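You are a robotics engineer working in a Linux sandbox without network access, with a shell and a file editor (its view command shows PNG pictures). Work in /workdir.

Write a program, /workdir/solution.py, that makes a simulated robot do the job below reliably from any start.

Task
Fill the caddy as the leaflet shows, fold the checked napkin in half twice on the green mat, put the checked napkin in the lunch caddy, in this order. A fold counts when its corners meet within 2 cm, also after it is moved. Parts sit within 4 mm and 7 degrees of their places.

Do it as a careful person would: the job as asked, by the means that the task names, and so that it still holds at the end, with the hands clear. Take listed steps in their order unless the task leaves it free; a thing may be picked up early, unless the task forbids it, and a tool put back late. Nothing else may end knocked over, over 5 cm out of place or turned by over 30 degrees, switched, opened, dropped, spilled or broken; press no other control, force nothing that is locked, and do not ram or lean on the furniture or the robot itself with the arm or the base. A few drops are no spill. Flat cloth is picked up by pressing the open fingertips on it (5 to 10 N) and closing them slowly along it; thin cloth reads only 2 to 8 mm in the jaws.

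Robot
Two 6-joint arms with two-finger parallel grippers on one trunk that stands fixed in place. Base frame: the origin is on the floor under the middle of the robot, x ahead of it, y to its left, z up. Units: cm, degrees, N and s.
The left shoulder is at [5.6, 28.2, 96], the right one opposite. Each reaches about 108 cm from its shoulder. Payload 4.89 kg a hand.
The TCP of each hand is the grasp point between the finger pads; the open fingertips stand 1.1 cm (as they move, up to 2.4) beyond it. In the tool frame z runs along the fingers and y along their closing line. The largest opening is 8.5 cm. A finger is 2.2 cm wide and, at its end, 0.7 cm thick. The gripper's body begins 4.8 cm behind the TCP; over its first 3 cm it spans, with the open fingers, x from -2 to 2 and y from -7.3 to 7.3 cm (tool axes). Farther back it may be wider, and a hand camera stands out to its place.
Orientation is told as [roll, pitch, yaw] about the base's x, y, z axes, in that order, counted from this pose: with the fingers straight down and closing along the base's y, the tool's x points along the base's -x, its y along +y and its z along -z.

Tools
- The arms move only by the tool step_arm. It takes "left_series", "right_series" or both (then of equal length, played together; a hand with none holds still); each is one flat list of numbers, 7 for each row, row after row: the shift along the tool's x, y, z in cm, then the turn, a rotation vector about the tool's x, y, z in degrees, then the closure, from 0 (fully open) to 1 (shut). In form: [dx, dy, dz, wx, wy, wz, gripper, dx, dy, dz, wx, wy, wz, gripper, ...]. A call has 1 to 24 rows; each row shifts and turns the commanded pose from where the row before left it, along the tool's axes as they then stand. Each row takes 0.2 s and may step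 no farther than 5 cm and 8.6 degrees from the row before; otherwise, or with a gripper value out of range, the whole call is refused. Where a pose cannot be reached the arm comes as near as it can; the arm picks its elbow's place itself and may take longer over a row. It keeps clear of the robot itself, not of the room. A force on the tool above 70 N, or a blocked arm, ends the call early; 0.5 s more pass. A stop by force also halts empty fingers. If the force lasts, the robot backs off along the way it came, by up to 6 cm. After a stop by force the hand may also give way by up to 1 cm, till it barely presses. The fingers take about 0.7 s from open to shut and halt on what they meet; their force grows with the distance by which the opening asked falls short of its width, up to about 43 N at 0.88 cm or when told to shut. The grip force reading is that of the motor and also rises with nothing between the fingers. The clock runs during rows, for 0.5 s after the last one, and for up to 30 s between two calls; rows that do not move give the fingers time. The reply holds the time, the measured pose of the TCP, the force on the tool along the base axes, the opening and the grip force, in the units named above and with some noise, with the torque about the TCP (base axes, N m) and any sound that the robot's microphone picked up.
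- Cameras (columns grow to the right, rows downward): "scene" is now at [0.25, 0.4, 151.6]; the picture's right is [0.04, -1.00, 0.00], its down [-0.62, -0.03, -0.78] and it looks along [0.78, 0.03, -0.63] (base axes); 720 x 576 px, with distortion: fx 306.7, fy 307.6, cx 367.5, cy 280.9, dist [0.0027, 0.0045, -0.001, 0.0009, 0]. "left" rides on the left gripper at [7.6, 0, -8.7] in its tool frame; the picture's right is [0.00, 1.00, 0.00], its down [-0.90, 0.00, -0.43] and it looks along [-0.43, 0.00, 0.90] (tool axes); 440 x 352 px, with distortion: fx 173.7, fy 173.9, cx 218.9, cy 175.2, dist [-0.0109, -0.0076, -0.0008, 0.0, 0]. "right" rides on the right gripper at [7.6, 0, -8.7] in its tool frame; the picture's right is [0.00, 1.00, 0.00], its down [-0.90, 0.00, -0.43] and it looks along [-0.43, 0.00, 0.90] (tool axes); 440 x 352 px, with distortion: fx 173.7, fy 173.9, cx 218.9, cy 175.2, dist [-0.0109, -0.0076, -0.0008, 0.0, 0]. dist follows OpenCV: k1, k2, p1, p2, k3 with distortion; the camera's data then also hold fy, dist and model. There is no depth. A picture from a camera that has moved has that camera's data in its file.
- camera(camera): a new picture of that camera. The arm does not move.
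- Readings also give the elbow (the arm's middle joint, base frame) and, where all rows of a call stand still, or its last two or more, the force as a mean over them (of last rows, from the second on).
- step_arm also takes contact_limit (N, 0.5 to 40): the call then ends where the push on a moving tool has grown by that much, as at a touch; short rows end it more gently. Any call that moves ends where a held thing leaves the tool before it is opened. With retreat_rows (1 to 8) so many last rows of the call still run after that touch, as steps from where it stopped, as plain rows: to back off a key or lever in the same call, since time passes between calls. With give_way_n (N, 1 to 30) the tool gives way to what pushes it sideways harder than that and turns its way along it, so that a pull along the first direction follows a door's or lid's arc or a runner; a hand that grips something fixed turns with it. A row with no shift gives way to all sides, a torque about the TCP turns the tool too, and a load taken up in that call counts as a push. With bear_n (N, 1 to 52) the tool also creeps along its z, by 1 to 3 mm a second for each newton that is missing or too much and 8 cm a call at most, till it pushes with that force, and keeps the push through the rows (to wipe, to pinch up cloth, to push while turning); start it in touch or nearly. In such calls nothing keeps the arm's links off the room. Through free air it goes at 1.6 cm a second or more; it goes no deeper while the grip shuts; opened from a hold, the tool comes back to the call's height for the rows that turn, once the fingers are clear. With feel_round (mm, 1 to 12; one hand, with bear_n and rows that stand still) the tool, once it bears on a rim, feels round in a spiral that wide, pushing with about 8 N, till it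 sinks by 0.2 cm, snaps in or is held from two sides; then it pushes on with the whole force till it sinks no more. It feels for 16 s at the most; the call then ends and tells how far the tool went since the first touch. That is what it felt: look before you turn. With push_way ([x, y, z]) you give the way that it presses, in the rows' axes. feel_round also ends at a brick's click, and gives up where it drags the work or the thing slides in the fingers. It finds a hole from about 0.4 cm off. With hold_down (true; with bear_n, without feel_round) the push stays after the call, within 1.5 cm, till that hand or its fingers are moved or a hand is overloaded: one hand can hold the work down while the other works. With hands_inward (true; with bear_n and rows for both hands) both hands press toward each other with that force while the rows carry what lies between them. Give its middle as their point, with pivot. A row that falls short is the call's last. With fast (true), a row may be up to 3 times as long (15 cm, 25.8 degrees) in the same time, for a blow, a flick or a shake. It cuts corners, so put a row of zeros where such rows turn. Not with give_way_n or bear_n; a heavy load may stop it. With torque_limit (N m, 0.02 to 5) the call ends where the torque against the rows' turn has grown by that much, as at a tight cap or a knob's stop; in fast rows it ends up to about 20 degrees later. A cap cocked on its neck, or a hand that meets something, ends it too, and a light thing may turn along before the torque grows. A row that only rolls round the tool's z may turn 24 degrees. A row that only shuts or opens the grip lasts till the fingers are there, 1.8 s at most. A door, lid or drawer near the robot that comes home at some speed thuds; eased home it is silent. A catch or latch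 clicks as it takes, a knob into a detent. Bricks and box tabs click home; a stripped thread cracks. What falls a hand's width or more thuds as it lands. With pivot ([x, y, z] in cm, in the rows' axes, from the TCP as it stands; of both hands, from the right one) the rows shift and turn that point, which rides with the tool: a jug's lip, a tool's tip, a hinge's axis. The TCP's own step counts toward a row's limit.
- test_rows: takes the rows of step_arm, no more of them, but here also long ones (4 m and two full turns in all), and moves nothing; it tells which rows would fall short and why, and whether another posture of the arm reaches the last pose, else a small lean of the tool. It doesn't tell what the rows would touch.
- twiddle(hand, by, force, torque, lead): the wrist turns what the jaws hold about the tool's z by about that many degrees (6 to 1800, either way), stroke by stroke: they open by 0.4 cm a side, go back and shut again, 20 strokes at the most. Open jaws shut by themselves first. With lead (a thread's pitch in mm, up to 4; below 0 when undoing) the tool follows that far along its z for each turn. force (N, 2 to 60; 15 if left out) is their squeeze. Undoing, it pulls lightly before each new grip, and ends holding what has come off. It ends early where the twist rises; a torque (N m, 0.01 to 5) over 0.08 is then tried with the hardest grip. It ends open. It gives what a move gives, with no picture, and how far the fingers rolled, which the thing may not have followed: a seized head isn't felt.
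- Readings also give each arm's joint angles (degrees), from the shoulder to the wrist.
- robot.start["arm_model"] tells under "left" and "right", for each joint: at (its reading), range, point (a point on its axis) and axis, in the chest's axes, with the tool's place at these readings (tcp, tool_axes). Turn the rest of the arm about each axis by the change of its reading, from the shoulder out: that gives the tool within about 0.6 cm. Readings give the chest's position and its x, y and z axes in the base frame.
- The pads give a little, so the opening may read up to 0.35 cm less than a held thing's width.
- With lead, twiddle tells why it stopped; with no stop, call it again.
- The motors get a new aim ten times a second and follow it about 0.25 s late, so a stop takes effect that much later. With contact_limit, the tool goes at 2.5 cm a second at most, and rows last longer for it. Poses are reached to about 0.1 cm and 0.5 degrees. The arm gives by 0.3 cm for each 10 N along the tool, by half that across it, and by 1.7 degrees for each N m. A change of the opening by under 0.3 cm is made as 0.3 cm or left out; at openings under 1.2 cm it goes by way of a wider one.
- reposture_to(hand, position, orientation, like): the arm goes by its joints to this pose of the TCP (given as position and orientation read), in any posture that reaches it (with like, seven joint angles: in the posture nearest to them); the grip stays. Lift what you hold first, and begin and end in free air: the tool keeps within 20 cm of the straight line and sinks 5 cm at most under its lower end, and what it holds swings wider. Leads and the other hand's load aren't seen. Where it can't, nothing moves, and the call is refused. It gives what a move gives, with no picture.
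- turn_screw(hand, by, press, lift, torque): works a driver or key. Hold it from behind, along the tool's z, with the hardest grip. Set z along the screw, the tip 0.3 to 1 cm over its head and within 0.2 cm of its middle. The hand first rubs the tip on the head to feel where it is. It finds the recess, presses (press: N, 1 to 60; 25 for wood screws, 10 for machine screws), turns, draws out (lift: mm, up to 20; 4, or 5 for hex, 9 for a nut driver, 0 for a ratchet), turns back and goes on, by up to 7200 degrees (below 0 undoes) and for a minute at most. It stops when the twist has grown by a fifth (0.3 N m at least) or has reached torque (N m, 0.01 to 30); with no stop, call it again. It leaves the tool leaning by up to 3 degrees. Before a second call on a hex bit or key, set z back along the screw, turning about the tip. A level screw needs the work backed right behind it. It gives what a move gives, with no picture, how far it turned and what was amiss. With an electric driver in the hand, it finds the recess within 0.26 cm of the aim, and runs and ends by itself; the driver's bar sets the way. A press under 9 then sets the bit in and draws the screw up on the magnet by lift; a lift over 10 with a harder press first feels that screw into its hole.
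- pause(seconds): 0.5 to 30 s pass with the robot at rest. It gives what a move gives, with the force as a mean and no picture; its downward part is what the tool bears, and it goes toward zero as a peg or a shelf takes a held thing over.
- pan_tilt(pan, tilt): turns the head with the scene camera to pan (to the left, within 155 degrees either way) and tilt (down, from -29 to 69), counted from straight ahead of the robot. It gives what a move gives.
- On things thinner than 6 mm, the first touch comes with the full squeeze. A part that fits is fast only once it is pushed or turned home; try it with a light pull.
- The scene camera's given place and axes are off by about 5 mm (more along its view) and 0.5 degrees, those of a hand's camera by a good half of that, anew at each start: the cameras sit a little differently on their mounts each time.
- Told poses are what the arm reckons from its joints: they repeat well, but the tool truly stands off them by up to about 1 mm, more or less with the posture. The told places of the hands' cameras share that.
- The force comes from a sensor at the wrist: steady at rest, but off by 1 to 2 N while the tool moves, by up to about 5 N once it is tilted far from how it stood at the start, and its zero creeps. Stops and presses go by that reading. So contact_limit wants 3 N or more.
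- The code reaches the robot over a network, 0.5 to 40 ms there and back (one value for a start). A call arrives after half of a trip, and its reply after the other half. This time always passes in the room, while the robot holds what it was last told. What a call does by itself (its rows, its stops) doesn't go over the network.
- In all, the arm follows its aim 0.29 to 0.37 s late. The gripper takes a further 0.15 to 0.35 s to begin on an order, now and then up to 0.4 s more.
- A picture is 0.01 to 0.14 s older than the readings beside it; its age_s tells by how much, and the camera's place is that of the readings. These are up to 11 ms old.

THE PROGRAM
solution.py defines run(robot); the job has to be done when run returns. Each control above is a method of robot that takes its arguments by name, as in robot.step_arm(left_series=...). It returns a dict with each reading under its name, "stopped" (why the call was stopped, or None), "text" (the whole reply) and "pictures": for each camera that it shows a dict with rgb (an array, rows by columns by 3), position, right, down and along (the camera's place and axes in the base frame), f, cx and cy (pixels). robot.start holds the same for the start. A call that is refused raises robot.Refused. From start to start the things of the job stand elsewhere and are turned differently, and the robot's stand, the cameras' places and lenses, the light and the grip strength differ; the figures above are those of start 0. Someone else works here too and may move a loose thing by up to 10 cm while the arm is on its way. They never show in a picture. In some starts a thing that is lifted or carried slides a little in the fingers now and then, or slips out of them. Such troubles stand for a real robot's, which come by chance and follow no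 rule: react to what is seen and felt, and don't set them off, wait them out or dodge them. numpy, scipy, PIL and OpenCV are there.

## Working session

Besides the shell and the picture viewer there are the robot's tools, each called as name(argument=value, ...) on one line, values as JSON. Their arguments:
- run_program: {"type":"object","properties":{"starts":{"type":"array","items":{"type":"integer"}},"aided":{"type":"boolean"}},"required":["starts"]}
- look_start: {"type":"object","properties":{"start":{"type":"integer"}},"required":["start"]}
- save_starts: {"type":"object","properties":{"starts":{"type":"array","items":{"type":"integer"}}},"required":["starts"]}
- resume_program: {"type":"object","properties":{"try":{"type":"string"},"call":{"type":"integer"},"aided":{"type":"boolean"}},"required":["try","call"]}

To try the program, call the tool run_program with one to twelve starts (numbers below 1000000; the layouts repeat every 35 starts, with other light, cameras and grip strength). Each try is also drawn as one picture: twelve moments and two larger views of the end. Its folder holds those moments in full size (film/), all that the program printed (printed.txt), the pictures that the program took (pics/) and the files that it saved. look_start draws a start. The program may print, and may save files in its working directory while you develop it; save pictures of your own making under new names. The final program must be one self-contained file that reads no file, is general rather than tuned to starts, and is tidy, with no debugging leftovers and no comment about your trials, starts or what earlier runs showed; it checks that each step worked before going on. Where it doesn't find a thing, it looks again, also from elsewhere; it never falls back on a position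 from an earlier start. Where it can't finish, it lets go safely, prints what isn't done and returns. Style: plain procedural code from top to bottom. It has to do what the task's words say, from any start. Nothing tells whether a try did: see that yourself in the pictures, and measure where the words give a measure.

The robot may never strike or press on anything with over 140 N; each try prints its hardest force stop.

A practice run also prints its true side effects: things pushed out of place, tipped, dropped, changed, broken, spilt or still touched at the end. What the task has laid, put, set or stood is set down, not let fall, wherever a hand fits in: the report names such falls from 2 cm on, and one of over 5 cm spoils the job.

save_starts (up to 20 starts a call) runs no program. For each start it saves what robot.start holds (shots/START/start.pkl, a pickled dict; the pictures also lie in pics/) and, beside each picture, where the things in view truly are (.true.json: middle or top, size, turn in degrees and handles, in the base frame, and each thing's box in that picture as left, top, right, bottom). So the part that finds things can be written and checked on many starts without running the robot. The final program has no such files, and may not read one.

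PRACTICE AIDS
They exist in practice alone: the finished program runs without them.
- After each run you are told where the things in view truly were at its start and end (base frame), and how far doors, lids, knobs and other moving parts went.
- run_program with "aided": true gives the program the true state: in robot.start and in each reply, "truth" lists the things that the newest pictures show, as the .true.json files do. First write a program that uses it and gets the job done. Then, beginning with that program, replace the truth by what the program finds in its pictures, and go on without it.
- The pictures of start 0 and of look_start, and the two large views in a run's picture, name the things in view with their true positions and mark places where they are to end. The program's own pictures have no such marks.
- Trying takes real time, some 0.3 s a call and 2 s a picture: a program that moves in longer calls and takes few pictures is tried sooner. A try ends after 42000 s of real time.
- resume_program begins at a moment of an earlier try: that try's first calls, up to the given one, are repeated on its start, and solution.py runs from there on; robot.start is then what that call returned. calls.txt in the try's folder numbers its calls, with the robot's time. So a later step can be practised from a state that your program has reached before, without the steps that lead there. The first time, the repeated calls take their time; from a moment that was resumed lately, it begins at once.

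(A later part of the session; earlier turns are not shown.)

```bash
cd /workdir && cat src/d_fill.py
```

```text
# ---------------------------------------------------------------- filling the caddy

def part_posts(kind, foot, axis):
    """Upright cylinders (x, y, radius, top) that stand for a part."""
    part, slant = PARTS[kind], np.hypot(*axis[:2])
    inset = 0.6 * part['radius'] * slant
    centres = foot + axis * np.linspace(inset, part['height'] - inset, 2 + int(4 * slant))[:, None]
    return [(x, y, part['radius'], z + part['radius'] * slant) for x, y, z in centres]


def posts_of(bodies):
    """Upright cylinders that stand for the caddy and these parts."""
    length, width = CADDY_HALF - 0.4
    wall = [(x, y, RIM) for x in np.arange(-length, BLOCK_FRONT, 1) for y in (-width, width)]
    wall += [(-length, y, RIM) for y in np.arange(-width, width, 1)]
    wall += [(BLOCK_FRONT + 0.5, y, BLOCK_TOP) for y in np.arange(-width, width, 1)]
    block = itertools.product(np.linspace(BLOCK_FRONT + 2, length - 1.6, 4), np.linspace(-9.3, 9.3, 7), [BLOCK_TOP])
    posts = [(x, y, 0.5, top) for x, y, top in on_caddy(wall)] + [(x, y, 2, top) for x, y, top in on_caddy(list(block))]
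    return np.array(posts + [post for body in bodies for post in part_posts(*body)])


def room_for(body, posts):
    """The least gap, seen from above, between a part and posts."""
    own = np.array(part_posts(*body))[:, None]
    return (np.linalg.norm(own[..., :2] - posts[:, :2], axis=2) - own[..., 2] - posts[:, 2]).min()


def look_from(robot, place, tilt, heading):
    """A picture from the right hand at a place in the caddy's frame."""
    travel(robot, 'right', on_caddy(place), hand_axes(tilt, heading + state['caddy'][2]), WIDE)
    return take(robot)


def find_caddy(robot):
    """Look over the table, from one place after another, till the caddy is found."""
    for y in (-13, -35, 10, 30) * 2:
        state['caddy'] = None
        travel(robot, 'right', [74, y, state['table'] + 30], hand_axes(5))
        pic = take(robot)
        state['caddy'] = spot_caddy(pic)
        if state['caddy'] is not None and track_caddy(pic, seated_bodies(), (1.5, 1.5, 3)):
            return
    raise GiveUp('the caddy is nowhere to be seen')


def learn_camera(robot):
    """Calibrate the right camera on the caddy's holes; gives the first picture taken, which overlooks the caddy."""
    views = [OVERVIEW, ((6, 0, 20), 18, 0), ((9, -7, 17), 25, -55), ((10, 0, 15), 38, 5), ((8, 6, 17), 25, 70)]
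    for _ in range(3):
        find_caddy(robot)
        pics = [look_from(robot, *view) for view in views]
        if calibrate(pics) and all(track_caddy(pic, []) for pic in pics[:2]):
            return pics[0]
    raise GiveUp("the caddy's holes can't be made out")


def look_closely(robot, pics, kind, doubtful):
    """Look for a missing part where it may stand or its colour has newly turned up; gives a list of it, if found."""
    known = known_bodies()
    views = [(pic, free_of(pic, known)) for pic in pics]
    places = [body[1] for body in doubtful if body[0] == kind and not crowded(body, known)][:2]
    for place in places + suspects(views, state['first views'] or [(pics[0], 0 * pics[0]['free'])], kind):
        close = []
        for way in ((-0.5, 0), (-0.1, 0.55), (-0.1, -0.55)):
            travel(robot, 'right', *viewing_pose('right', place[:2], 26, way), WIDE)
            close.append(take(robot))
        views = views_of(close, place, known)
        worth, body = fit_anyhow(views, kind, place)
        log('CLOSE', kind, place, '->', *((middle_of(*body), body[2]) if body else (place * 0, UP)), float(worth))  #DBG
        if worth > 0.33 and kind == max(lacking(state['loose']), key=lambda some: colour_score(views, some, *body[1:])):
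            return [body]
    return []


def survey(robot, overview=None):
    """Find the parts that are still to be seated, from more and more places."""
    state['loose'] = []
    pics = [overview or look_from(robot, *OVERVIEW)]
    if not track_caddy(pics[0], seated_bodies()):
        find_caddy(robot)
        pics = [look_from(robot, *OVERVIEW)]
    rounds = [[((-8, -20, 22), 18, 10), ((-8, 18, 22), 22, 25)],
              [((-16, 24, 20), 15, -10), ((-16, 0, 20), 15, 0), ((-16, -26, 20), 15, 10)],
              [((4, -24, 20), 25, 10), ((4, 22, 20), 35, 20)]]
    for views in rounds:
        pics += [look_from(robot, *view) for view in views]
        doubtful = find_standing(pics)
        for kind in lacking(state['loose']):
            state['loose'] += look_closely(robot, pics, kind, doubtful)
        if not lacking(state['loose']):
            break
    state['first views'] = state['first views'] or [(pic, free_of(pic, state['loose'])) for pic in pics]
    report_loose()  #DBG


def plan_grasp(index, seat):
    """How much room there is, at best, to pick and to seat a loose part, and the tilt and headings for that."""
    kind, foot, axis = state['loose'][index]
    part, plans = PARTS[kind], [(0.0, None)]
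    around_seat = posts_of([body for body in seated_bodies() if np.linalg.norm(body[1][:2] - seat[:2]) > 1])
    around_foot = posts_of(known_bodies(but=index))

    def options(place, tilt, headings, slack, posts):
        grasp, top = place + UP * part['hold'], np.array([*place[:2], state['table'] + part['hold'] + 11.5])
        return [(clearance(grasp, axes, 2 * part['radius'] + slack, posts), heading)
                for heading in headings for axes in [hand_axes(tilt, heading)]
                if min(spare_reach('right', grasp, axes), spare_reach('right', top, axes)) > 0.8]

    for tilt in (20, 26, 32, 38) if axis[2] == 1 else ():
        seat_room, seat_heading = max(options(seat, tilt, range(-50, 66, 5), 0.9, around_seat), default=(-1, 0),
                                      key=lambda option: min(option[0], 1.2) - 0.002 * abs(option[1] - 10))
        for room, heading in options(foot, tilt, range(-80, 111, 5), 1.8, around_foot):
            worth = min(seat_room, room, 1.2) + 0.2 * min(room, 2) - 0.002 * abs(heading - seat_heading)
            failures = sum(np.linalg.norm(spot - foot) < 1 and abs(way - heading) < 30 for spot, way in state['tried'])
            plans.append(((worth - 0.008 * (tilt - 20) - 0.1) / (1 + failures), (index, tilt, heading, seat_heading)))
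    return max(plans, key=lambda plan: plan[0])


def still_there(pic, index, span):
    """Where a loose part stands by this picture, or None if it isn't at its place any more."""
    kind, foot, axis = state['loose'][index]
    views = views_of([pic], foot, known_bodies())
    foot, share = fit_standing(views, kind, foot, span)
    colour = colour_score(views, kind, foot, axis)
    log('there', kind, foot - state['loose'][index][1], share, colour)  #DBG
    return foot if share > 0.6 or share > 0.35 and colour > 0.12 and share + colour > 0.7 else None


def share_in_view(pic, index):
    """How much of a loose part the hand, the caddy and the other parts leave in view."""
    kind, foot, axis = state['loose'][index]
    points = np.vstack([ring(foot, axis, height, PARTS[kind]['radius'], np.arange(6))
                        for height in np.linspace(0, PARTS[kind]['height'], 5)])
    return pick(views_of([pic], foot, known_bodies())[0][1], project(pic, points)).mean()


def others_moved(pic, index):
    """Whether a part near the one to be picked has left the place where the picture should show it."""
    for other, (kind, foot, axis) in enumerate(state['loose']):
        near = 1 < np.linalg.norm(foot - state['loose'][index][1]) < 18
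        if near and np.linalg.norm(foot[:2] - pic['position'][:2]) > 9 and share_in_view(pic, other) > 0.9:
            colour = colour_score(views_of([pic], foot, known_bodies()), kind, foot, axis)
            if colour < 0.15 and still_there(pic, other, 0.3) is None:
                log('OTHER MOVED', kind, foot)  #DBG
                return True
    return False


def holding(kind):
    """Whether the jaws are shut on a part of this kind, and on nothing else with it."""
    excess = reading('right', 'grip_width') - 2 * PARTS[kind]['radius']
    return -0.55 < excess < 0.45 and reading('right', 'gripper_force') > 5


def reach_for(robot, index, axes):
    """Bring the open fingers round a loose part, guided by pictures; False if it isn't there."""
    kind, foot, _ = state['loose'][index]
    pic = take(robot)
    foot = still_there(pic, index, 0.8)
    if foot is None or others_moved(pic, index):
        return False
    for _ in range(2):
        state['loose'][index] = (kind, foot, UP)
        if move(robot, {'right': [(foot + UP * PARTS[kind]['hold'], axes)]}, step=1.0, contact_limit=10):
            return False
        pic = take(robot)
        log('in view', share_in_view(pic, index))  #DBG
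        foot = still_there(pic, index, 0.5)
        if foot is None:
            return share_in_view(pic, index) < 0.3
        state['loose'][index] = (kind, foot, UP)
        if np.linalg.norm(foot + UP * PARTS[kind]['hold'] - measured('right')[0]) < 0.35:
            break
    return True


def pick_up(robot, index, axes, stuck=False):
    """Grasp a loose part, by touch if it is stuck in a hole; gives its foot and axis in the tool's frame, or None."""
    kind, foot, _ = state['loose'][index]
    part = PARTS[kind]
    travel(robot, 'right', [*foot[:2], state['table'] + part['hold'] + 10.5], axes, 2 * part['radius'] + 1.8)
    if stuck:
        move(robot, {'right': [(foot + UP * part['hold'], axes)]}, step=0.5, contact_limit=6)
    elif not reach_for(robot, index, axes):
        return None
    set_jaws(robot, ['right'], [2 * part['radius'] - 0.7])
    log('grip', reading('right', 'grip_width'), reading('right', 'gripper_force'))  #DBG
    if not holding(kind):
        set_jaws(robot, ['right'], [2 * part['radius'] + 1.8])
        return None
    position, axes = measured('right')
    return (axes.T @ (state['loose'].pop(index)[1] - position)) * [1, 0, 1], axes.T @ UP


def lean_of(grasp):
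    """How far the fingers lean while they hold upright a part that has this foot and axis in the tool's frame."""
    return np.degrees(np.arctan2(-grasp[1][0], -grasp[1][2]))


def carrying_pose(grasp, foot, heading):
    """The hand's pose that holds a part upright at foot."""
    axes = hand_axes(lean_of(grasp), heading)
    axes = turned(np.cross(axes @ grasp[1], UP), np.degrees(1)) @ axes
    return foot - axes @ grasp[0], axes


def held_pose(grasp):
    position, axes = measured('right')
    return position + axes @ grasp[0], axes @ grasp[1]


def carry(robot, kind, grasp, goal, heading):
    """Lift the held part and bring it over goal by the way that lets it stay lowest; False if it was lost."""
    foot = held_pose(grasp)[0]
    start = np.array([*foot[:2], bearing(np.cross(measured('right')[1][:, 1], UP))])
    end = np.array([*goal[:2], heading])
    posts, width = posts_of(known_bodies()), state['width']['right'] + 0.7
    bends = on_caddy([(x, y, 0) for x in (-13, -6, 1) for y in (-16, -8, 0, 8, 16)])
    unfound = len(lacking(state['loose'])) > 1
    best, least = (np.inf, None, None), max(goal[2] + 1.5, foot[2], state['table'] + 10.5 * unfound)
    for bend in [(start + end) / 2] + [np.array([x, y, (start[2] + heading) / 2]) for x, y, _ in bends]:
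        way = np.vstack([np.linspace(start, bend, 10), np.linspace(bend, end, 10)])
        gaps = np.linalg.norm(way[:, None, :2] - posts[:, :2], axis=2).min(0) - posts[:, 2] - PARTS[kind]['radius']
        height = max(posts[gaps < 1.5, 3].max(initial=0) + 2.6, least)
        over_mat = resting_height(way[1:]) == 0  # a part that drops there may roll off the table
        toll = np.linalg.norm(np.diff(way[:, :2], axis=0), axis=1) @ (0.02 + 0.06 * over_mat)
        while height + toll < best[0]:
            if all(clearance(*carrying_pose(grasp, np.array([x, y, height]), turn), width, posts) > 1
                   for x, y, turn in way):
                best = (height + toll, height, bend)
            height += 0.5
    route = [carrying_pose(grasp, np.array([x, y, best[1]]), turn) for x, y, turn in (start, best[2], end)]
    log('carry', kind, 'height', best[1] - state['table'], 'bend', best[2])  #DBG
    lost = move(robot, {'right': route[:1]}, step=1.5, rest=0) or move(robot, {'right': route[1:]}, step=2.5, rest=2)
    return not lost and holding(kind)


def lower(robot, grasp, goal, heading, depth):
    """Lower the held part toward goal, the last depth by touch; gives how far short of goal it stopped."""
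    over = carrying_pose(grasp, goal + UP * (depth + 0.6), heading)
    move(robot, {'right': [over]}, step=1.5, contact_limit=6)
    if np.linalg.norm(measured('right')[0] - over[0]) < 0.5:
        if np.linalg.norm((measured('right')[0] - over[0])[:2]) > 0.06:
            move(robot, {'right': [over]}, rest=0)
        move(robot, {'right': [carrying_pose(grasp, goal - UP * 0.5, heading)]}, step=0.25, rest=0, contact_limit=5)
    return held_pose(grasp)[0][2] - goal[2]


def release(robot, kind):
    set_jaws(robot, ['right'], [2 * PARTS[kind]['radius'] + 0.9])
    position, axes = measured('right')
    move(robot, {'right': [within_reach('right', [*position[:2], state['table'] + 17], axes)]}, step=2.5, rest=2)


def resting_pose(kind, grasp, spot, heading, upright):
    """The hand's pose that has the held part stand or lie on a spot."""
    if upright:
        return carrying_pose(grasp, spot, heading)
    axes = hand_axes(lean_of(grasp) - 90 * np.sign(lean_of(grasp)), heading)
    return spot + UP * PARTS[kind]['radius'] - axes @ middle_of(kind, *grasp), axes


def can_rest(kind, grasp, upright):
    """Whether a part held like this can be stood, or laid, without the hand leaning too far or meeting the mat."""
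    position, axes = resting_pose(kind, grasp, np.zeros(3), 0, upright)
    lean, spare = (64, 0.5) if upright else (52, -0.5)
    return -axes[2, 2] > np.cos(np.radians(lean)) and position[2] > underside(axes, 2 * PARTS[kind]['radius']) + spare


def plan_rest(kind, grasp):
    """The roomiest pose in which to let go of a held part: upright, or else lying so that it can be stood up next."""
    radius, posts, plans = PARTS[kind]['radius'], posts_of(known_bodies()), [(0.0, None)]
    spots = on_caddy([(x, y, 0) for x in range(-13, 1, 3) for y in (-22, -19, -16, -4, 0, 4, *range(16, 32, 3))])
    spots += UP * resting_height(spots)[:, None]
    ways = [upright for upright in (True, False) if can_rest(kind, grasp, upright)]
    for spot, heading, upright in itertools.product(spots, range(-110, 151, 10), ways):
        poses = [resting_pose(kind, grasp, spot, heading, upright)]
        if not upright:
            poses.append((spot + UP * (radius + 0.8), hand_axes(-48 * np.sign(lean_of(grasp)), heading)))
        if all(comfortable(*pose, UP * 12) for pose in poses):
            body = (kind, poses[0][0] + poses[0][1] @ grasp[0], poses[0][1] @ grasp[1])
            room = min(room_for(body, posts), *(clearance(*pose, 2 * radius + 1.8, posts) for pose in poses))
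            apart = min([6] + [gap_between(body, other) for other in state['loose']])
            if room > 0.3:
                worth = 3 * upright + min(room, 2.5) + 0.1 * apart + 0.3 * resting_height(spot)
                plans.append((worth - 0.002 * abs(heading - 20), poses[0]))
    log('rest', kind, 'ways', ways, 'lean', lean_of(grasp), len(plans), *[(w, p and (p[0], bearing(np.cross(p[1][:, 1], UP)))) for w, p in [max(plans, key=lambda plan: plan[0])]])  #DBG
    return max(plans, key=lambda plan: plan[0])[1]


def set_aside(robot, kind, grasp):
    """Set the held part down on a free place, or where it is if there is none."""
    here, here_axes = measured('right')
    position, axes = plan_rest(kind, grasp) or (None, None)
    touched = False
    if position is not None:
        high = state['table'] + 17
        heading = np.mean([(bearing(np.cross(some[:, 1], UP)) + 160) % 360 - 160 for some in (here_axes, axes)])
        route = [([*here[:2], high], here_axes), ([*(here + position)[:2] / 2, high], hand_axes(0, heading)),
                 ([*position[:2], high], axes), (position + UP * 7, axes)]
        if not move(robot, {'right': [within_reach('right', *pose) for pose in route]}, step=2.0):
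            touched = move(robot, {'right': [(position + UP * 1.2, axes)]}, step=1.0, contact_limit=6)
    if holding(kind) and not touched:
        shift(robot, ['right'], UP * (state['table'] + 1 - measured('right')[0][2]), step=0.25, rest=0, contact_limit=4)
    note(robot, 'set down')  #DBG
    release(robot, kind)


def plan_lift(body, posts):
    """The pose and opening that grasp a fallen part across its axis, at best so that it can be stood up; or None."""
    kind, foot, axis = body
    part, plans = PARTS[kind], [(-np.inf, None)]
    across, floor = 2 * part['radius'], state['table'] + resting_height(middle_of(*body))
    headings = [heading for heading in range(-110, 151, 4) if abs(hand_axes(0, heading)[:, 1] @ axis) < 0.036]
    headings = headings[::len(headings) // 12 + 1]
    for heading, tilt, roll in itertools.product(headings, range(-45, 46, 5), range(-24, 25, 8)):
        axes = turned(axis, roll) @ hand_axes(tilt, heading)
        upward = unit(UP - axes[:, 1] * axes[2, 1])
        for along, width in itertools.product((0.3, 1.5, -1.2), (across + 1.8, across + 0.9)):
            aim = middle_of(*body) + axis * along
            back = max(floor + 0.25 + max(underside(axes, width), underside(axes, across)) - aim[2], 0) / -axes[2, 2]
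            position = aim - back * axes[:, 2]
            grasp = (axes.T @ (foot - position), axes.T @ axis)
            nearest = (grasp[0] + grasp[1] * [[0], [part['height']]])[:, 2].min() - part['radius'] * abs(grasp[1][0])
            if back > tip_depth(across) - 0.5 or nearest < -4.4 or not comfortable(position, axes, upward * 12):
                continue
            room = min(clearance(position + upward * rise, axes, opening, posts)
                       for rise, opening in ((4, width), (0, width), (0, across)))
            stands = can_rest(kind, grasp, True)
            if room > 0.15 and (stands or can_rest(kind, grasp, False)):
                worth = min(room, 0.7) + stands * (0.9 - 0.005 * abs(lean_of(grasp))) + 0.2 * width
                plans.append((worth - 0.01 * abs(roll) - 0.1 * abs(along) - 0.002 * abs(tilt), (position, axes, width)))
    return max(plans, key=lambda plan: plan[0])[1]


def lift_fallen(robot, index, position, axes, width):
    """Grasp a fallen part and set it down on a free place."""
    kind, foot, axis = state['loose'].pop(index)
    log('LIFT', kind, position, 'heading', bearing(np.cross(axes[:, 1], UP)), 'z', axes[:, 2], 'y', axes[:, 1], width)  #DBG
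    travel(robot, 'right', position + 12 * unit(UP - axes[:, 1] * axes[2, 1]), axes, width)
    move(robot, {'right': [(position, axes)]}, step=1.0, contact_limit=8)
    note(robot, 'at it'); peek(robot, 'right')  #DBG
    if np.linalg.norm(measured('right')[0] - position) < 0.6:
        set_jaws(robot, ['right'], [2 * PARTS[kind]['radius'] - 0.7])
    if not holding(kind):
        return release(robot, kind)
    position, axes = measured('right')
    held_axis = unit(axes.T @ axis * [1, 0, 1])
    held_middle = axes.T @ (middle_of(kind, foot, axis) - position) * [1, 0, 1]
    set_aside(robot, kind, (held_middle - held_axis * PARTS[kind]['height'] / 2, held_axis))


def plan_roll(body, posts):
    """The pose that sets the shut fingertips on a lying part, and half the way to a place where it can be grasped."""
    kind, foot, axis = body
    axes = hand_axes(0, (bearing(axis) + 160) % 180 - 70)
    spots = [tip_pose(middle_of(*body) + UP * PARTS[kind]['radius'] + axis * along, axes)[0] for along in (0, -1, 1)]
    spots = [spot for spot in spots if clearance(spot, axes, 0, posts) > 0 and spare_reach('right', spot, axes) > 1]
    if abs(axis[2]) > 0.2 or not spots:
        return None
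    least = min(room_for(body, posts) - 0.02, 0)
    for along, across in itertools.product((0, -1, 1, -2, 2), (1.1, -1.1)):
        way = axes @ [across, along, 0]
        stages = [(kind, foot + share * way, axis) for share in (1, 2)]
        if (all(room_for(stage, posts) > least for stage in stages)
                and clearance(spots[0] + 2 * way + across * axes[:, 0], axes, 0, posts) > 0
                and plan_lift(stages[1], posts)):
            return spots[0], axes, way
    return None


def roll_clear(robot, position, axes, way):
    """Roll and draw a lying part by twice this way in two strokes; a part that rolls goes half as far as the hand."""
    log('ROLL', position, way)  #DBG
    travel(robot, 'right', position + UP * 11, axes, 0)
    for start in (position, position + way):
        move(robot, {'right': [(start + UP * 1.0, axes)]}, step=1.0, contact_limit=6)
        shift(robot, ['right'], UP * -1.5, step=0.2, rest=0, contact_limit=3)
        if abs(measured('right')[0][2] - start[2]) < 0.4:
            shift(robot, ['right'], way + axes[:, 0] * (way @ axes[:, 0]), step=0.25, rest=2, bear_n=4)
        note(robot, 'rolled'); peek(robot, 'right')  #DBG
        shift(robot, ['right'], UP * (start[2] + 1.0 - measured('right')[0][2]), step=0.5)


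def plan_push(body, posts):
    """Two poses between which the shut fingertips push a fallen part to where it has more room; or None."""
    kind, foot, axis = body
    part, room, plans = PARTS[kind], room_for(body, posts), [(-np.inf, None)]
    around = np.vstack([posts, part_posts(*body)])
    for direction in range(0, 360, 30):
        way = turned(UP, direction)[:, 0]
        gains = [room_for((kind, foot + share * way, axis), posts) - room for share in (1, 3)]
        if gains[0] < -0.1 or gains[1] < 0.5 or (np.abs(in_caddy(middle_of(*body) + 3 * way)[:2]) > (17, 29)).any():
            continue
        side = part['radius'] * np.linalg.norm(np.cross(way, axis)) + part['height'] / 2 * abs(way @ axis)
        for rise, tilt, heading in itertools.product((0, 0.3, 0.6), (0, 20, 35), range(-60, 121, 30)):
            aim = middle_of(*body) + UP * rise * part['radius']
            start, axes = tip_pose(aim - way * (side + 2.2), hand_axes(tilt, heading))
            gap = min([clearance(start + UP * height, axes, 0, around) for height in (0, 3)] +
                      [clearance(start + share * way, axes, 0, posts) for share in (2, 4)])
            if gap > 0.2 and comfortable(start, axes, UP * 11) and comfortable(start + 4 * way, axes, UP * 11):
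                plans.append((gains[1] + min(gap, 1) - rise - 0.01 * tilt, ((start, axes), (start + 4 * way, axes))))
    return max(plans, key=lambda plan: plan[0])[1]


def push_clear(robot, start, end):
    log('PUSH', start[0], end[0] - start[0], start[1][:, 2], start[1][:, 1])  #DBG
    travel(robot, 'right', start[0] + UP * 11, start[1], 0)
    if not move(robot, {'right': [start]}, step=1.0, contact_limit=5):
        move(robot, {'right': [end]}, step=0.3, contact_limit=4)
    note(robot, 'pushed'); peek(robot, 'right')  #DBG


def shift_part(robot, index):
    """Move a loose part to a free place, standing it up if it has fallen; False if it can't be got at."""
    body, posts = state['loose'][index], posts_of(known_bodies(but=index))
    if body[2][2] == 1:
        plan = plan_grasp(index, on_caddy([-6, 0, FLOOR]))[1]
        grasp = plan and pick_up(robot, index, hand_axes(*plan[1:3]))
        if grasp:
            set_aside(robot, body[0], grasp)
    elif plan := plan_lift(body, posts):
        lift_fallen(robot, index, *plan)
    elif plan := plan_roll(body, posts):
        roll_clear(robot, *plan)
    return plan is not None


def clear_up(robot, wanted):
    """Make one of these loose parts fit to be picked: shift it or the nearest part in its way, or else push it."""
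    gaps = [min((gap_between(body, other) for other in wanted), default=np.inf) for body in state['loose']]
    for index in np.argsort(gaps):
        if gaps[index] < 5 and shift_part(robot, index):
            return
    for index, body in enumerate(state['loose']):
        if gaps[index] < 0 and body[2][2] < 1 and (plan := plan_push(body, posts_of(known_bodies(but=index)))):
            return push_clear(robot, *plan)


def insert(robot, grasp, heading, kind, hole, level):
    """Put the held part in its place; True once it has gone all the way down and has been let go."""
    depth = depth_of(level)
    nudges = [(0, 0)] * 3 + [(0.18, 0), (-0.18, 0), (0, 0.15), (0, -0.15), (0.35, 0), (-0.35, 0)]
    arrived = carry(robot, kind, grasp, seat_of(hole, level) + UP * (depth + 1.0), heading)
    for attempt, nudge in enumerate(nudges if arrived else []):
        pic = take(robot)
        pose = fit_held(pic, kind, *held_pose(grasp))
        if not track_caddy(pic, seated_bodies() + [(kind, *pose)]):
            break
        position, axes = measured('right')
        grasp = (axes.T @ (pose[0] - position), axes.T @ pose[1])
        seat = seat_of(hole, level) + turned(UP, heading) @ [*nudge, 0]
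        if spare_reach('right', *carrying_pose(grasp, seat + UP * (depth + 1.5), heading)) < 0.3:
            break
        short = lower(robot, grasp, seat, heading, depth)
        log('lowered', kind, 'short', short, reading('right', 'force'), reading('right', 'grip_width'))  #DBG
        if short < (0.3 if attempt < 3 else 0.4 * depth + 0.1) or not holding(kind):
            release(robot, kind)
            return True
        shift(robot, ['right'], UP * (max(depth - short, 0) + 1.0), step=1.0, rest=2)
    if holding(kind):
        set_aside(robot, kind, grasp)
    return False


def sits_right(robot, kind, hole, level):
    """Whether pictures from two sides show a part at its place in the caddy."""
    pics = [look_from(robot, (*HOLES[hole][:2], 17), 25, heading) for heading in (0, 60)]
    seat = seat_of(hole, level)
    views = views_of(pics, seat, seated_bodies())
    foot, share = fit_standing(views, kind, seat, 0.2, depth_of(level))
    if lacks_rim(views, kind, foot):
        return False
    height, radius, colour = PARTS[kind]['patches'][-1]
    tops = [ring(seat, UP, height, radius, np.linspace(-0.7, 0.7, 7), pic['position'] - seat) for pic in pics]
    coloured = [pick(pic['colours'][colour], project(pic, top)).mean() for pic, top in zip(pics, tops)]
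    log('sits', kind, foot - seat, share, coloured)  #DBG
    return share > 0.45 and np.mean(coloured) > 0.1 and np.linalg.norm(foot - seat) < 0.4


def try_seating(robot, kind, hole, level):
    """Put a part of this kind in its place, first of all one that is left on the block; True if it seems to sit."""
    seat = seat_of(hole, level)
    own = {index: body for index, body in enumerate(state['loose']) if body[0] == kind}
    own = {index: body for index, body in own.items() if resting_height(middle_of(*body)) == BLOCK_TOP} or own
    plan = max([plan_grasp(index, seat) for index in own], key=lambda option: option[0], default=(0, None))[1]
    log('PLAN', kind, plan and (state['loose'][plan[0]][1], plan[1:]))  #DBG
    if plan is None:
        clear_up(robot, own.values())
        return False
    index, tilt, heading, seat_heading = plan
    state['tried'].append((own[index][1], heading))
    grasp = pick_up(robot, index, hand_axes(tilt, heading), np.linalg.norm(own[index][1] - seat) < 0.5)
    return grasp is not None and insert(robot, grasp, seat_heading, kind, hole, level)


def seat_part(robot, kind, hole, level):
    """Get a part of this kind into its place, looking afresh after each failure; True once it is seen to sit there."""
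    state['tried'] = []
    for _ in range(12):
        inserted = try_seating(robot, kind, hole, level)
        if inserted and sits_right(robot, kind, hole, level):
            return True
        robot.pause(seconds=2)  # a part that has dropped must be at rest to be measured
        log('RETRY', kind)  #DBG
        survey(robot)
        seat = seat_of(hole, level)
        elsewhere = [body for body in state['loose']
                     if body[2][2] < 0.85 or np.linalg.norm((middle_of(*body) - seat)[:2]) > 1.5]
        if kind in lacking(elsewhere):
            if sits_right(robot, kind, hole, level):
                state['loose'] = elsewhere
                return True
            if inserted or len(elsewhere) < len(state['loose']):
                state['loose'] = elsewhere + [(kind, seat + UP * 0.3, UP)]
    return False


def fill_caddy(robot):
    """Seat the parts in the leaflet's order; True if all of them sit."""
    survey(robot, learn_camera(robot))
    while state['seated'] < len(LEAFLET) and seat_part(robot, *LEAFLET[state['seated']]):
        state['seated'] += 1
    return state['seated'] == len(LEAFLET)
```

```bash
cd /workdir && cat src/e_napkin.py src/z_run.py
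```

```text
# ---------------------------------------------------------------- seeing the napkin

def from_above(pic, image, grid):
    """An image of the picture's size, resampled on a level grid; zero where the picture shows nothing."""
    pixels = project(pic, grid).astype(np.float32)
    return cv2.remap(np.asarray(image * pic['free'], np.float32), pixels[..., 0], pixels[..., 1], cv2.INTER_LINEAR)


def cloth_border(pic, low, high, height=0.15):
    """The border of the checked cloth within a stretch of the mat: its points, and which are in free view; or None."""
    pitch = 0.15
    grid = table_grid(low, high, pitch, height)
    red, white = (from_above(pic, pic['colours'][name], grid) for name in ('red', 'grey'))
    mask = (red + white * cv2.dilate((red > 0.5).astype(np.uint8), np.ones((25, 25))) > 0.5).astype(np.uint8)
    brush = cv2.getStructuringElement(cv2.MORPH_ELLIPSE, (5, 5))
    mask = cv2.morphologyEx(cv2.morphologyEx(mask, cv2.MORPH_CLOSE, brush), cv2.MORPH_OPEN, brush)
    labels = cv2.connectedComponents(mask)[1]
    redness = np.bincount(labels.ravel(), (red * mask).ravel())
    if redness.max() * pitch ** 2 < 15:
        return None
    patch = (labels == redness.argmax()).astype(np.uint8)
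    columns, rows = max(cv2.findContours(patch, cv2.RETR_EXTERNAL, cv2.CHAIN_APPROX_NONE)[0], key=len)[:, 0].T
    in_view = cv2.erode(from_above(pic, 1, grid), np.ones((7, 7)))[rows, columns] > 0.99
    return grid[rows, columns, :2].astype(np.float32), in_view


def napkin_in(pic):
    """The outline of the napkin on the mat, with its corners counter-clockwise from the near right one; or None."""
    border = cloth_border(pic, (state['edge'] + 0.6, caddy_side() - 8), state['caddy'][:2] + [42, 72])
    if border is None:
        return None
    overhangs = np.sum(border[0][:, 0] < state['edge'] + 0.9) > 30
    on_mat = border[0][:, 0] > state['edge'] + 2.2 * overhangs  # the bare table before the mat is as pale as the cloth
    if on_mat.sum() < 50:
        return None
    points, in_view = border[0][on_mat], border[1][on_mat]
    corners = cv2.boxPoints(cv2.minAreaRect(points)).astype(float)
    corners = corners[np.argsort([bearing(corner - corners.mean(0)) for corner in corners])]
    for reach in (2.0, 1.0, 0.5):
        lines = []
        for first, second in zip(corners, np.roll(corners, -1, 0)):
            along, length = unit(second - first), np.linalg.norm(second - first)
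            ahead, aside = (points - first) @ along, (points - first) @ [along[1], -along[0]]
            near = in_view & (np.abs(aside) < reach) & (ahead > 1) & (ahead < length - 1)
            if near.sum() > 25:
                along, first = cv2.fitLine(points[near], cv2.DIST_L1, 0, 0.01, 0.01).reshape(2, 2)
            lines.append([along[1], -along[0], along[1] * first[0] - along[0] * first[1]])
        pairs = np.stack([np.roll(lines, 1, 0), lines], 1)
        corners = np.array([np.linalg.lstsq(pair[:, :2], pair[:, 2], rcond=None)[0] for pair in pairs])
    stray = [abs(cv2.pointPolygonTest(corners.astype(np.float32), point.tolist(), True)) for point in points[in_view]]
    return dict(corners=corners, seen=in_view.mean(), stray=np.percentile(stray + [0], 97), overhangs=overhangs)


def size_of(corners):
    """How deep and how wide an outline is."""
    return np.linalg.norm(np.roll(corners, -1, 0) - corners, axis=1).reshape(2, 2).mean(0)


def corners_if(napkin, depth, width):
    """The corners, with those beyond the table's edge, if the napkin lies flat and has this size; or None."""
    if napkin is None or napkin['stray'] > 1.5:
        return None
    corners = napkin['corners']
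    if napkin['overhangs'] and depth - 11 < size_of(corners)[0] < depth:
        ahead = unit(corners[1] + corners[2] - corners[0] - corners[3])
        along = corners @ ahead
        corners = corners + np.outer(along.max() - [depth, 0, 0, depth] - along, ahead)
    return corners if np.abs(size_of(corners) - [depth, width]).max() < 1.8 else None


def lies_there(pic, corners):
    """Whether the picture shows the napkin's colours inside each side of an outline that it has a good view of."""
    corners = np.maximum(corners, [state['edge'] - 0.5, -np.inf])  # what hangs over the edge droops out of sight
    inward = np.array([unit(corners.mean(0) - corner) for corner in corners])
    sides = np.hstack([np.linspace(inner, np.roll(inner, -1, 0), 30, axis=1)
                       for inner in (corners + 1.8 * inward, corners + 3.9 * inward)])
    points = np.dstack([sides, np.full(sides.shape[:2], state['table'] + 0.2)])
    pixels, rays = project(pic, points), pic['position'] - points
    seen = pick(pic['free'], pixels) * (rays[..., 2] > 0.35 * np.linalg.norm(rays, axis=-1))
    cloth = (pick(pic['colours']['red'] + pic['colours']['grey'], pixels) * seen).sum(1)
    log('lies there', cloth / np.maximum(seen.sum(1), 1), seen.sum(1))  #DBG
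    return bool(np.all((seen.sum(1) < 20) | (cloth > 0.45 * seen.sum(1))))


def far_corner(pic, expected):
    """The far right corner of the cloth on the mat, looked for near a place; that place if it doesn't show."""
    border = cloth_border(pic, expected - [7, 3], expected + [9, 12], 0.0)
    if border is None:
        return expected
    x, y = border[0][border[1]].T
    far, right = (x > x.max() - 1) & (y < y.min() + 7), (y < y.min() + 1) & (x > x.max() - 5)
    log('far corner', np.median(x[far]), np.median(y[right]), far.sum(), right.sum())  #DBG
    return np.array([np.median(x[far]), np.median(y[right])]) if far.sum() > 25 and right.sum() > 15 else expected


def caddy_side():
    """How far to the left the caddy reaches."""
    return on_caddy([(x * CADDY_HALF[0], CADDY_HALF[1], 0) for x in (-1, 1)])[:, 1].max()


def stand_by(robot, hand):
    """Take an empty hand up and out of the other one's way and view."""
    place, heading = ((-14, 62, 22), -60) if hand == 'left' else ((-20, -6, 22), 50)
    travel(robot, hand, on_caddy(place), hand_axes(0, heading), WIDE)


def look_at_napkin(robot, hand, spot, distance=38.0):
    """The napkin's outline, looked for at a spot and then around it till it is seen whole and clear; or None."""
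    stand_by(robot, 'left' if hand == 'right' else 'right')
    napkin = None
    for offset, aside in (((0, 0), 0), ((0, 0), 0), ((-10, -15), 0.25), ((5, 15), -0.25), ((0, 0), 0)):
        aim = napkin['corners'].mean(0) if napkin else spot + offset
        travel(robot, hand, *viewing_pose(hand, aim, distance, (-0.17, aside)), WIDE)
        napkin = napkin_in(take(robot, hand))
        log('napkin', napkin and [size_of(napkin['corners'])] + [napkin[key] for key in ('seen', 'stray', 'overhangs')], napkin and napkin['corners'].round(1).tolist())  #DBG
        if napkin and napkin['seen'] > 0.85 and napkin['stray'] < 1.5:
            break
        distance += 4
    return napkin


# ---------------------------------------------------------------- handling the napkin

def tip_pose(tip, axes, width=0.0):
    """The hand's pose that has the middle of its fingertips at a place."""
    return np.asarray(tip, float) - axes[:, 2] * tip_depth(width), axes


def leaning(hand, lean):
    """Tool axes with the fingers closing ahead, pointing ahead by lean and a little toward the other hand."""
    return turned([0, 1, 0], -lean) @ hand_axes(8, -90 if hand == 'left' else 90)


def find_table_edge(robot, aside):
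    """See where the mat begins, so far left of the caddy, and feel for the table's edge before it; True once found."""
    y = caddy_side() + aside
    travel(robot, 'right', *viewing_pose('right', np.array([state['caddy'][0] - 18, y + 6]), 36), WIDE)
    pic = take(robot)
    grid = table_grid((state['caddy'][0] - 40, y), (state['caddy'][0], y + 14), 0.2)
    green = from_above(pic, pic['colours']['mat'], grid).sum(1) / np.maximum(from_above(pic, 1, grid).sum(1), 10)
    mat_edge = grid[np.argmax(gaussian_filter1d(green, 2) > 0.5), 0, 0]
    axes = turned([0, 1, 0], -65) @ hand_axes(0, 90)
    travel(robot, 'right', *tip_pose([mat_edge - 8, y, state['table'] + 12], axes), 0)
    if move(robot, {'right': [tip_pose([mat_edge - 4, y, state['table'] - 1.2], axes)]}, step=1.0, contact_limit=8):
        return False
    touched = shift(robot, ['right'], [5, 0, 0], step=0.2, rest=0, contact_limit=4)
    state['edge'] = (measured('right')[0] + axes[:, 2] * tip_depth(0))[0]
    log('mat edge', mat_edge, 'table edge', state['edge'], state['caddy'][0] - 22.3)  #DBG
    shift(robot, ['right'], [-4, 0, 0])
    return touched is not None and -3.5 < state['edge'] - mat_edge < 0.5


def drag(robot, corners, stations):
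    """Press the left fingertips on the cloth at the first station (x, y, heading) and slide it through the others."""
    for tilt in (0, 10, 20, 30):
        poses = [tip_pose([x, y, state['table'] + 1.0], hand_axes(tilt, heading), WIDE) for x, y, heading in stations]
        if spare_reach('left', poses[0][0] + UP * 9, poses[0][1]) > 1:
            break
    stand_by(robot, 'right')
    travel(robot, 'left', poses[0][0] + UP * 9, poses[0][1], WIDE, 10)
    if not lies_there(take(robot, 'left'), corners):
        return
    move(robot, {'left': poses[:1]}, step=2.0)
    shift(robot, ['left'], UP * -1.8, step=0.25, rest=0, contact_limit=4)
    set_jaws(robot, ['left'], [WIDE] * 3, bear_n=8)
    log('pressed', reading('left', 'position'), reading('left', 'force'))  #DBG
    for position, axes in poses[1:]:
        move(robot, {'left': [([*position[:2], measured('left')[0][2]], axes)]}, step=1.5, bear_n=8)
    shift(robot, ['left'], UP * 6, step=2.0, rest=0)


def bring_to_edge(robot, corners, quarters, overhang):
    """Turn the napkin clockwise by quarters and slide it till its near side hangs over; gives its corners, or None."""
    size = np.maximum(np.round(size_of(corners) / (NAPKIN / 2)), 1) * NAPKIN / 2
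    depth, width = np.roll(size, quarters)
    radius = np.hypot(depth, width) / 2
    goal = np.array([state['edge'] - overhang + depth / 2, caddy_side() + 10 + width / 3])
    for _ in range(5):
        centre = corners.mean(0)
        skew = bearing(corners[1] + corners[2] - corners[0] - corners[3])
        ahead, aside = np.abs(centre - goal)
        if not quarters and ahead + abs(np.radians(skew)) * width / 2 < 0.65 and aside < 1.5:
            return corners
        if quarters:
            pivot = (state['edge'] + radius + 1, caddy_side() + radius + 3.5)
            headings = np.linspace(90 * quarters - 90, -90, 3)
            stations = [(*centre, headings[0] + skew), *[(*pivot, heading) for heading in headings],
                        (*goal - [LAG * (depth == width), 0], -90)]
        else:
            back = depth / 4 * np.clip((centre[0] - goal[0]) / 5, 0, 1)
            stations = [(*centre - back * turned(UP, skew)[:2, 0], skew), (*goal - [back, 0], 0)]
        drag(robot, corners, stations)
        napkin = look_at_napkin(robot, 'right', goal)
        if napkin and napkin['overhangs']:
            quarters = 0
        corners = corners_if(napkin, *(size if quarters else (depth, width)))
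        if corners is None:
            break
    return None


def holding_cloth():
    return all(reading(hand, 'grip_width') > 0.06 for hand in HANDS)


def sweep(robot, spots, stations, **options):
    """Take both hands' fingertips through stations (ahead of their spots, height, lean); True if they hold cloth."""
    move(robot, {hand: [tip_pose([spot[0] + ahead, spot[1], state['table'] + height], leaning(hand, lean))
                        for ahead, height, lean in stations] for hand, spot in spots.items()}, **options)
    return holding_cloth()


def scooping(hand, spot, ahead, height, width):
    """The pose and opening that have a hand's lower fingertip so far ahead of its spot and so high over the mat."""
    axes = leaning(hand, 52)
    lower = np.array([spot[0] + ahead, spot[1], state['table'] + height])
    return (*tip_pose(lower + axes[:, 1] * np.sign(axes[2, 1]) * width / 2, axes, width), width)


def draw_out(robot, spots):
    """Open both hands at the table's edge and draw the fingers out from under the cloth."""
    log('PUT BACK', [reading(hand, 'grip_width') for hand in HANDS]); peek(robot)  #DBG
    stations = [*np.linspace((0, 0, 1.5), (0, -2, 5), 5), *np.linspace((0, -2, 5), (-6, -2, 5), 5)]
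    for _ in range(2):
        if not play(robot, {hand: [scooping(hand, spots[hand], *station) for station in stations] for hand in HANDS}):
            break
    shift(robot, HANDS, UP * 12)


def put_back(robot, spots, stations=()):
    """Lay what the hands still hold back at the table's edge, and let go of it."""
    for station in (*stations, (-2, 4, 50), (0, 0.3, 52)):
        sweep(robot, spots, [station], step=1.2)
    draw_out(robot, spots)


def take_edge(robot, corners):
    """Take the overhanging side by its faces, near both corners; gives the fingertips' spots, or None."""
    bite = state['edge'] - 0.45 - corners[[0, 3], 0].max()
    spots = {'right': corners[0] + [bite, INSET], 'left': corners[3] + [bite, -INSET]}
    for hand in ('right', 'left'):
        travel(robot, hand, *scooping(hand, spots[hand], -1.4 - bite, 6, 6), 10)
    if not lies_there(take(robot), corners):
        return None
    for leg in ([(-1.4 - bite, -1.3)], [(-bite, -2.6), (0, -2.6)]):
        move(robot, {hand: [scooping(hand, spots[hand], *place, 6)[:2] for place in leg] for hand in HANDS}, step=1.2)
    peek(robot, 'right')  #DBG
    stations = [*np.linspace((0, -2.6, 6), (0, 0, 4), 5), *np.linspace((0, 0, 4), (0, 0, 1.4), 5), *[(0, 0, 0)] * 4]
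    play(robot, {hand: [scooping(hand, spots[hand], *station) for station in stations] for hand in HANDS})
    note(robot, 'taken')  #DBG
    if not holding_cloth():
        return draw_out(robot, spots)
    return spots if sweep(robot, spots, [(0, 3, 50)], step=1.2, rest=0) else put_back(robot, spots)


def halve(robot, corners, thickness):
    """Lift the overhanging side and lay it on the far one, following that as it creeps ahead on the mat."""
    spots = take_edge(robot, corners)
    if spots is None:
        return
    bite = spots['right'][0] - corners[0][0]
    hang = NAPKIN / 2 - bite - 0.35
    if not sweep(robot, spots, [(-1.5, hang, 25)], step=1.2, rest=2):
        return put_back(robot, spots)
    note(robot, 'lifted')  #DBG
    corner = corners[1] - [9.5, 0]
    for ahead, height in ((-4.5, 5.5), (-1.5, 3.5), (0, 3.0), (0, 0.6 + thickness)):
        last, corner = corner, far_corner(take(robot), corner)
        creep = np.clip(corner - last, [0, -0.6], [1.4, 0.6])
        aim = corner + creep / 2 + [-bite - UNFURL * thickness, INSET]
        ends = {hand: aim + spot - spots['right'] for hand, spot in spots.items()}
        for lean in (-12, -8, -4, 0, 4):
            if spare_reach('right', *tip_pose([*aim, state['table'] + height], leaning('right', lean))) > 0.8:
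                break
        if height < 5:
            sweep(robot, ends, [(ahead, height, lean)], step=1.0, rest=2)
        elif not sweep(robot, ends, [(-hang, hang, 15), (ahead, height, 0)], step=1.2, rest=2):
            return put_back(robot, spots, [(2, hang, 20)])
        if height > 5: note(robot, 'over')  #DBG
    log('lean', lean, 'bite', bite)  #DBG
    note(robot, 'down')  #DBG
    set_jaws(robot, HANDS, [1.8, 1.8])
    note(robot, 'open')  #DBG
    sweep(robot, ends, [(1.5, 3 + thickness, lean + 4), (2.5, 8, lean + 10)], step=1.0)
    note(robot, 'FOLDED')  #DBG


def fold_napkin(robot):
    """Fold the napkin in half twice; gives its corners then, or None."""
    napkin = look_at_napkin(robot, 'left', state['caddy'][:2] + [10, 38])
    half = NAPKIN / 2
    stages = [((NAPKIN, NAPKIN), 0, 0.4), ((half, NAPKIN), 1, 0.8), ((NAPKIN, half), 0, 0.8)]
    for _ in range(6):
        for size, quarters, thickness in stages:
            corners = corners_if(napkin, *size)
            if corners is not None:
                break
        else:
            return None
        corners = bring_to_edge(robot, corners, quarters, OVERHANG)
        if corners is not None:
            halve(robot, corners, thickness)
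        napkin = look_at_napkin(robot, 'right', np.array([state['edge'] + 12, caddy_side() + 18]), 34)
        corners = corners_if(napkin, half, half)
        if corners is not None and not napkin['overhangs']:
            return corners
    return None


def lay_in_tray(robot, corners):
    """Take the folded napkin by its overhanging side, let it hang, and lay it in the tray from the far end."""
    spots = take_edge(robot, corners)
    if spots is None:
        return
    hang = corners[1][0] - state['edge']
    high = hang + RIM + 2
    if not sweep(robot, spots, [(2.5, high, 20)], step=1.2, rest=2):
        return put_back(robot, spots)
    note(robot, 'lifted')  #DBG
    track_caddy(take(robot), seated_bodies())
    middle = np.mean(list(spots.values()), axis=0)
    ends = {hand: on_caddy([-10.8, spot[1] - middle[1], 0])[:2] for hand, spot in spots.items()}
    if not sweep(robot, ends, [(hang, high, 20)], step=2.0, rest=2):
        return put_back(robot, spots, [(hang, high, 20), (hang, hang + 0.6, 20)])
    note(robot, 'over')  #DBG
    laying = [(hang, hang + FLOOR + 0.6, 20), (hang - 4, hang + FLOOR - 2, 22), (0, FLOOR + 1.3, 23)]
    sweep(robot, ends, laying, step=1.2)
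    note(robot, 'down')  #DBG
    set_jaws(robot, HANDS, [1.5, 1.5])
    sweep(robot, ends, [(-1.8, FLOOR + 3.2, 18), (-2.5, 10, 15)], step=1.0)
    note(robot, 'STOWED')  #DBG


def napkin_in_tray(robot):
    """Whether the napkin is seen to lie flat in the caddy's tray."""
    stand_by(robot, 'left')
    travel(robot, 'right', *viewing_pose('right', on_caddy([-6, 0, 0])[:2], 30), WIDE)
    pic = take(robot)
    track_caddy(pic, seated_bodies())
    tray = on_caddy([(x, y, 0) for x, y in TRAY])[:, :2]
    border = cloth_border(pic, tray.min(0), tray.max(0), FLOOR + 1.2)
    log('in tray', border and cv2.contourArea(border[0]))  #DBG
    return border is not None and cv2.contourArea(border[0]) > 0.75 * (NAPKIN / 2) ** 2


def stow_napkin(robot, corners):
    """Put the folded napkin in the caddy, held by the side where all its layers end; True once it lies there."""
    quarters = 2
    for more in (-0.2, 0.1, 0.5, 0.1):
        corners = bring_to_edge(robot, corners, quarters, OVERHANG + more)
        if corners is None:
            break
        lay_in_tray(robot, corners)
        if napkin_in_tray(robot):
            return True
        corners, quarters = corners_if(look_at_napkin(robot, 'right', corners.mean(0)), NAPKIN / 2, NAPKIN / 2), 0
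        if corners is None:
            break
    return False


# ---------------------------------------------------------------- the job

def let_go(robot):
    """Set down whatever the hands still hold, and raise them clear."""
    for hand in HANDS:
        width = reading(hand, 'grip_width')
        if width > 0.06 and reading(hand, 'gripper_force') > 5:
            shift(robot, [hand], UP * (state['table'] + 3 - measured(hand)[0][2]), step=0.5, rest=0, contact_limit=4)
            set_jaws(robot, [hand], [min(width + 1.5, WIDE)] * 2)
        position, axes = measured(hand)
        if position[2] < state['table'] + 12:
            move(robot, {hand: [within_reach(hand, [*position[:2], state['table'] + 17], axes)]}, step=2.0)


def do_job(robot, undone):
    """Take the steps in their order, and strike each one off the list once it is seen to have worked."""
    move(robot, {'left': [([58, 50, 104], hand_axes())]})
    if not fill_caddy(robot):
        return
    undone.pop(0)
    corners = fold_napkin(robot) if any(find_table_edge(robot, aside) for aside in (5, 12, 8)) else None
    if corners is None:
        return
    undone.pop(0)
    if stow_napkin(robot, corners):
        undone.pop(0)


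def run(robot):
    state.update({'reply': robot.start, 'width': {hand: WIDE for hand in HANDS}, 'mount': np.zeros(6), 'table': 74.0,
                  'mat colour': np.array([120, 145, 105], np.float32), 'caddy': None, 'seated': 0, 'loose': [],
                  'first views': []})
    undone = ['filling the caddy', 'folding the napkin', 'putting the napkin in the caddy']
    try:
        do_job(robot, undone)
    except (robot.Refused, GiveUp) as trouble:
        print(f'Stopped: {trouble}')
    let_go(robot)
    print(f'Not done: {", ".join(undone)}.' if undone else 'Done.')
```

```bash
cd /workdir && ls runs | tail -15; ls runs/059_start713 | grep -E 'c36|calls' ; sed -n 360,370p runs/059_start713/calls.txt | cut -c1-160; cat dev/xd.py | head -80; cat dev/hooks.py
```

```text
057_start704
057_start705
057_start706
057_start707
058_start707
059_start708
059_start709
059_start710
059_start711
059_start712
059_start713
059_start714
059_start715
059_start716
059_start717
c360.pkl
c367.pkl
c369.pkl
calls.txt
360 694.5 s camera
361 695.8 s step_arm
362 697.5 s step_arm
363 700.8 s step_arm
364 703.4 s pause
365 704.2 s step_arm
366 706.9 s step_arm
367 707.0 s camera
368 709.4 s step_arm
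369 709.4 s camera
370 712.6 s step_arm


def peek(robot, cam='scene'):
    robot.camera(camera=cam)
def note(robot, tag):
    tips = [(measured(h)[0] + measured(h)[1][:, 2] * tip_depth(max(reading(h, 'grip_width'), 0))).round(1) for h in HANDS]
    log(tag, 'w', [reading(h, 'grip_width') for h in HANDS], tips); peek(robot)


# ---- development hooks
import pickle as _pickle, time as _time
np.set_printoptions(precision=2, suppress=True, linewidth=200)
_KIND = {'enamel cup': 'cup', 'oil bottle': 'oil', 'salt shaker': 'salt', 'pepper shaker': 'pepper', 'dill shaker': 'dill', 'match safe': 'matches'}
_dev = {'calls': 0, 'truth': [], 'file': None}
def _fmt(a):
    if isinstance(a, (float, np.floating)): return f'{a:.2f}'
    if isinstance(a, (tuple, list)): return '(' + ' '.join(_fmt(b) for b in a) + ')'
    return str(a)
def log(*a):
    with open('log.txt', 'a') as f: f.write(f"{_dev['calls']:3d} {state['reply'].get('time_s', 0):6.1f} " + ' '.join(_fmt(b) for b in a) + '\n')
def report_loose():
    log('LOOSE', [(k, f[:2], a[2]) for k, f, a in state['loose']])
class _Proxy:
    def __init__(s, robot): s.r = robot; s.start = robot.start; s.Refused = robot.Refused
    def __getattr__(s, name):
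        def call(**k):
            _dev['calls'] += 1
            r = getattr(s.r, name)(**k)
            if name == 'camera':
                tr = r.get('truth'); tr = (tr['things'] if isinstance(tr, dict) else tr) or []
                _dev['truth'] = tr
                _pickle.dump({'pic': r['pictures'][k['camera']], 'cam': k['camera'], 'truth': tr, 'state': {a: b for a, b in state.items() if a not in ('reply', 'first views')},
                              'r': {a: b for a, b in state['reply'].items() if a not in ('pictures', 'truth')}}, open(f"c{_dev['calls']:03d}.pkl", 'wb'))
                for t in tr:
                    if t['name'] in _KIND and 'centre' in t and k['camera'] == 'right':
                        p, A = measured('right'); d = np.array(t['centre']) - p
                        if np.linalg.norm(d) < 5.5 or t['tilt'] > 2: log('   true', _KIND[t['name']], t['centre'], 'rel', d, 'tilt', t['tilt'], 'yaw', t['yaw'])
                    if t['name'] == 'checked napkin' and state['seated'] == 9:
                        c = np.array(t['own_corners']); dd = lambda i, j: float(np.linalg.norm(c[i] - c[j]))
                        log('   true napkin', t['own_corners'], 'top', t['top_z'], 'open', t['lies_open'], 'pairs', dd(0, 3), dd(1, 2), 'all', max(dd(i, j) for i in range(4) for j in range(4)))
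            else:
                heard = [l for l in r.get('text', '').split('\n') if 'thud' in l or 'click' in l or 'sound' in l]
                if heard: log('HEARD', heard)
            return r
        return call
_run = run
def run(robot):
    t = _time.time()
    try: _run(_Proxy(robot))
    finally: log('END real', _time.time() - t)
```

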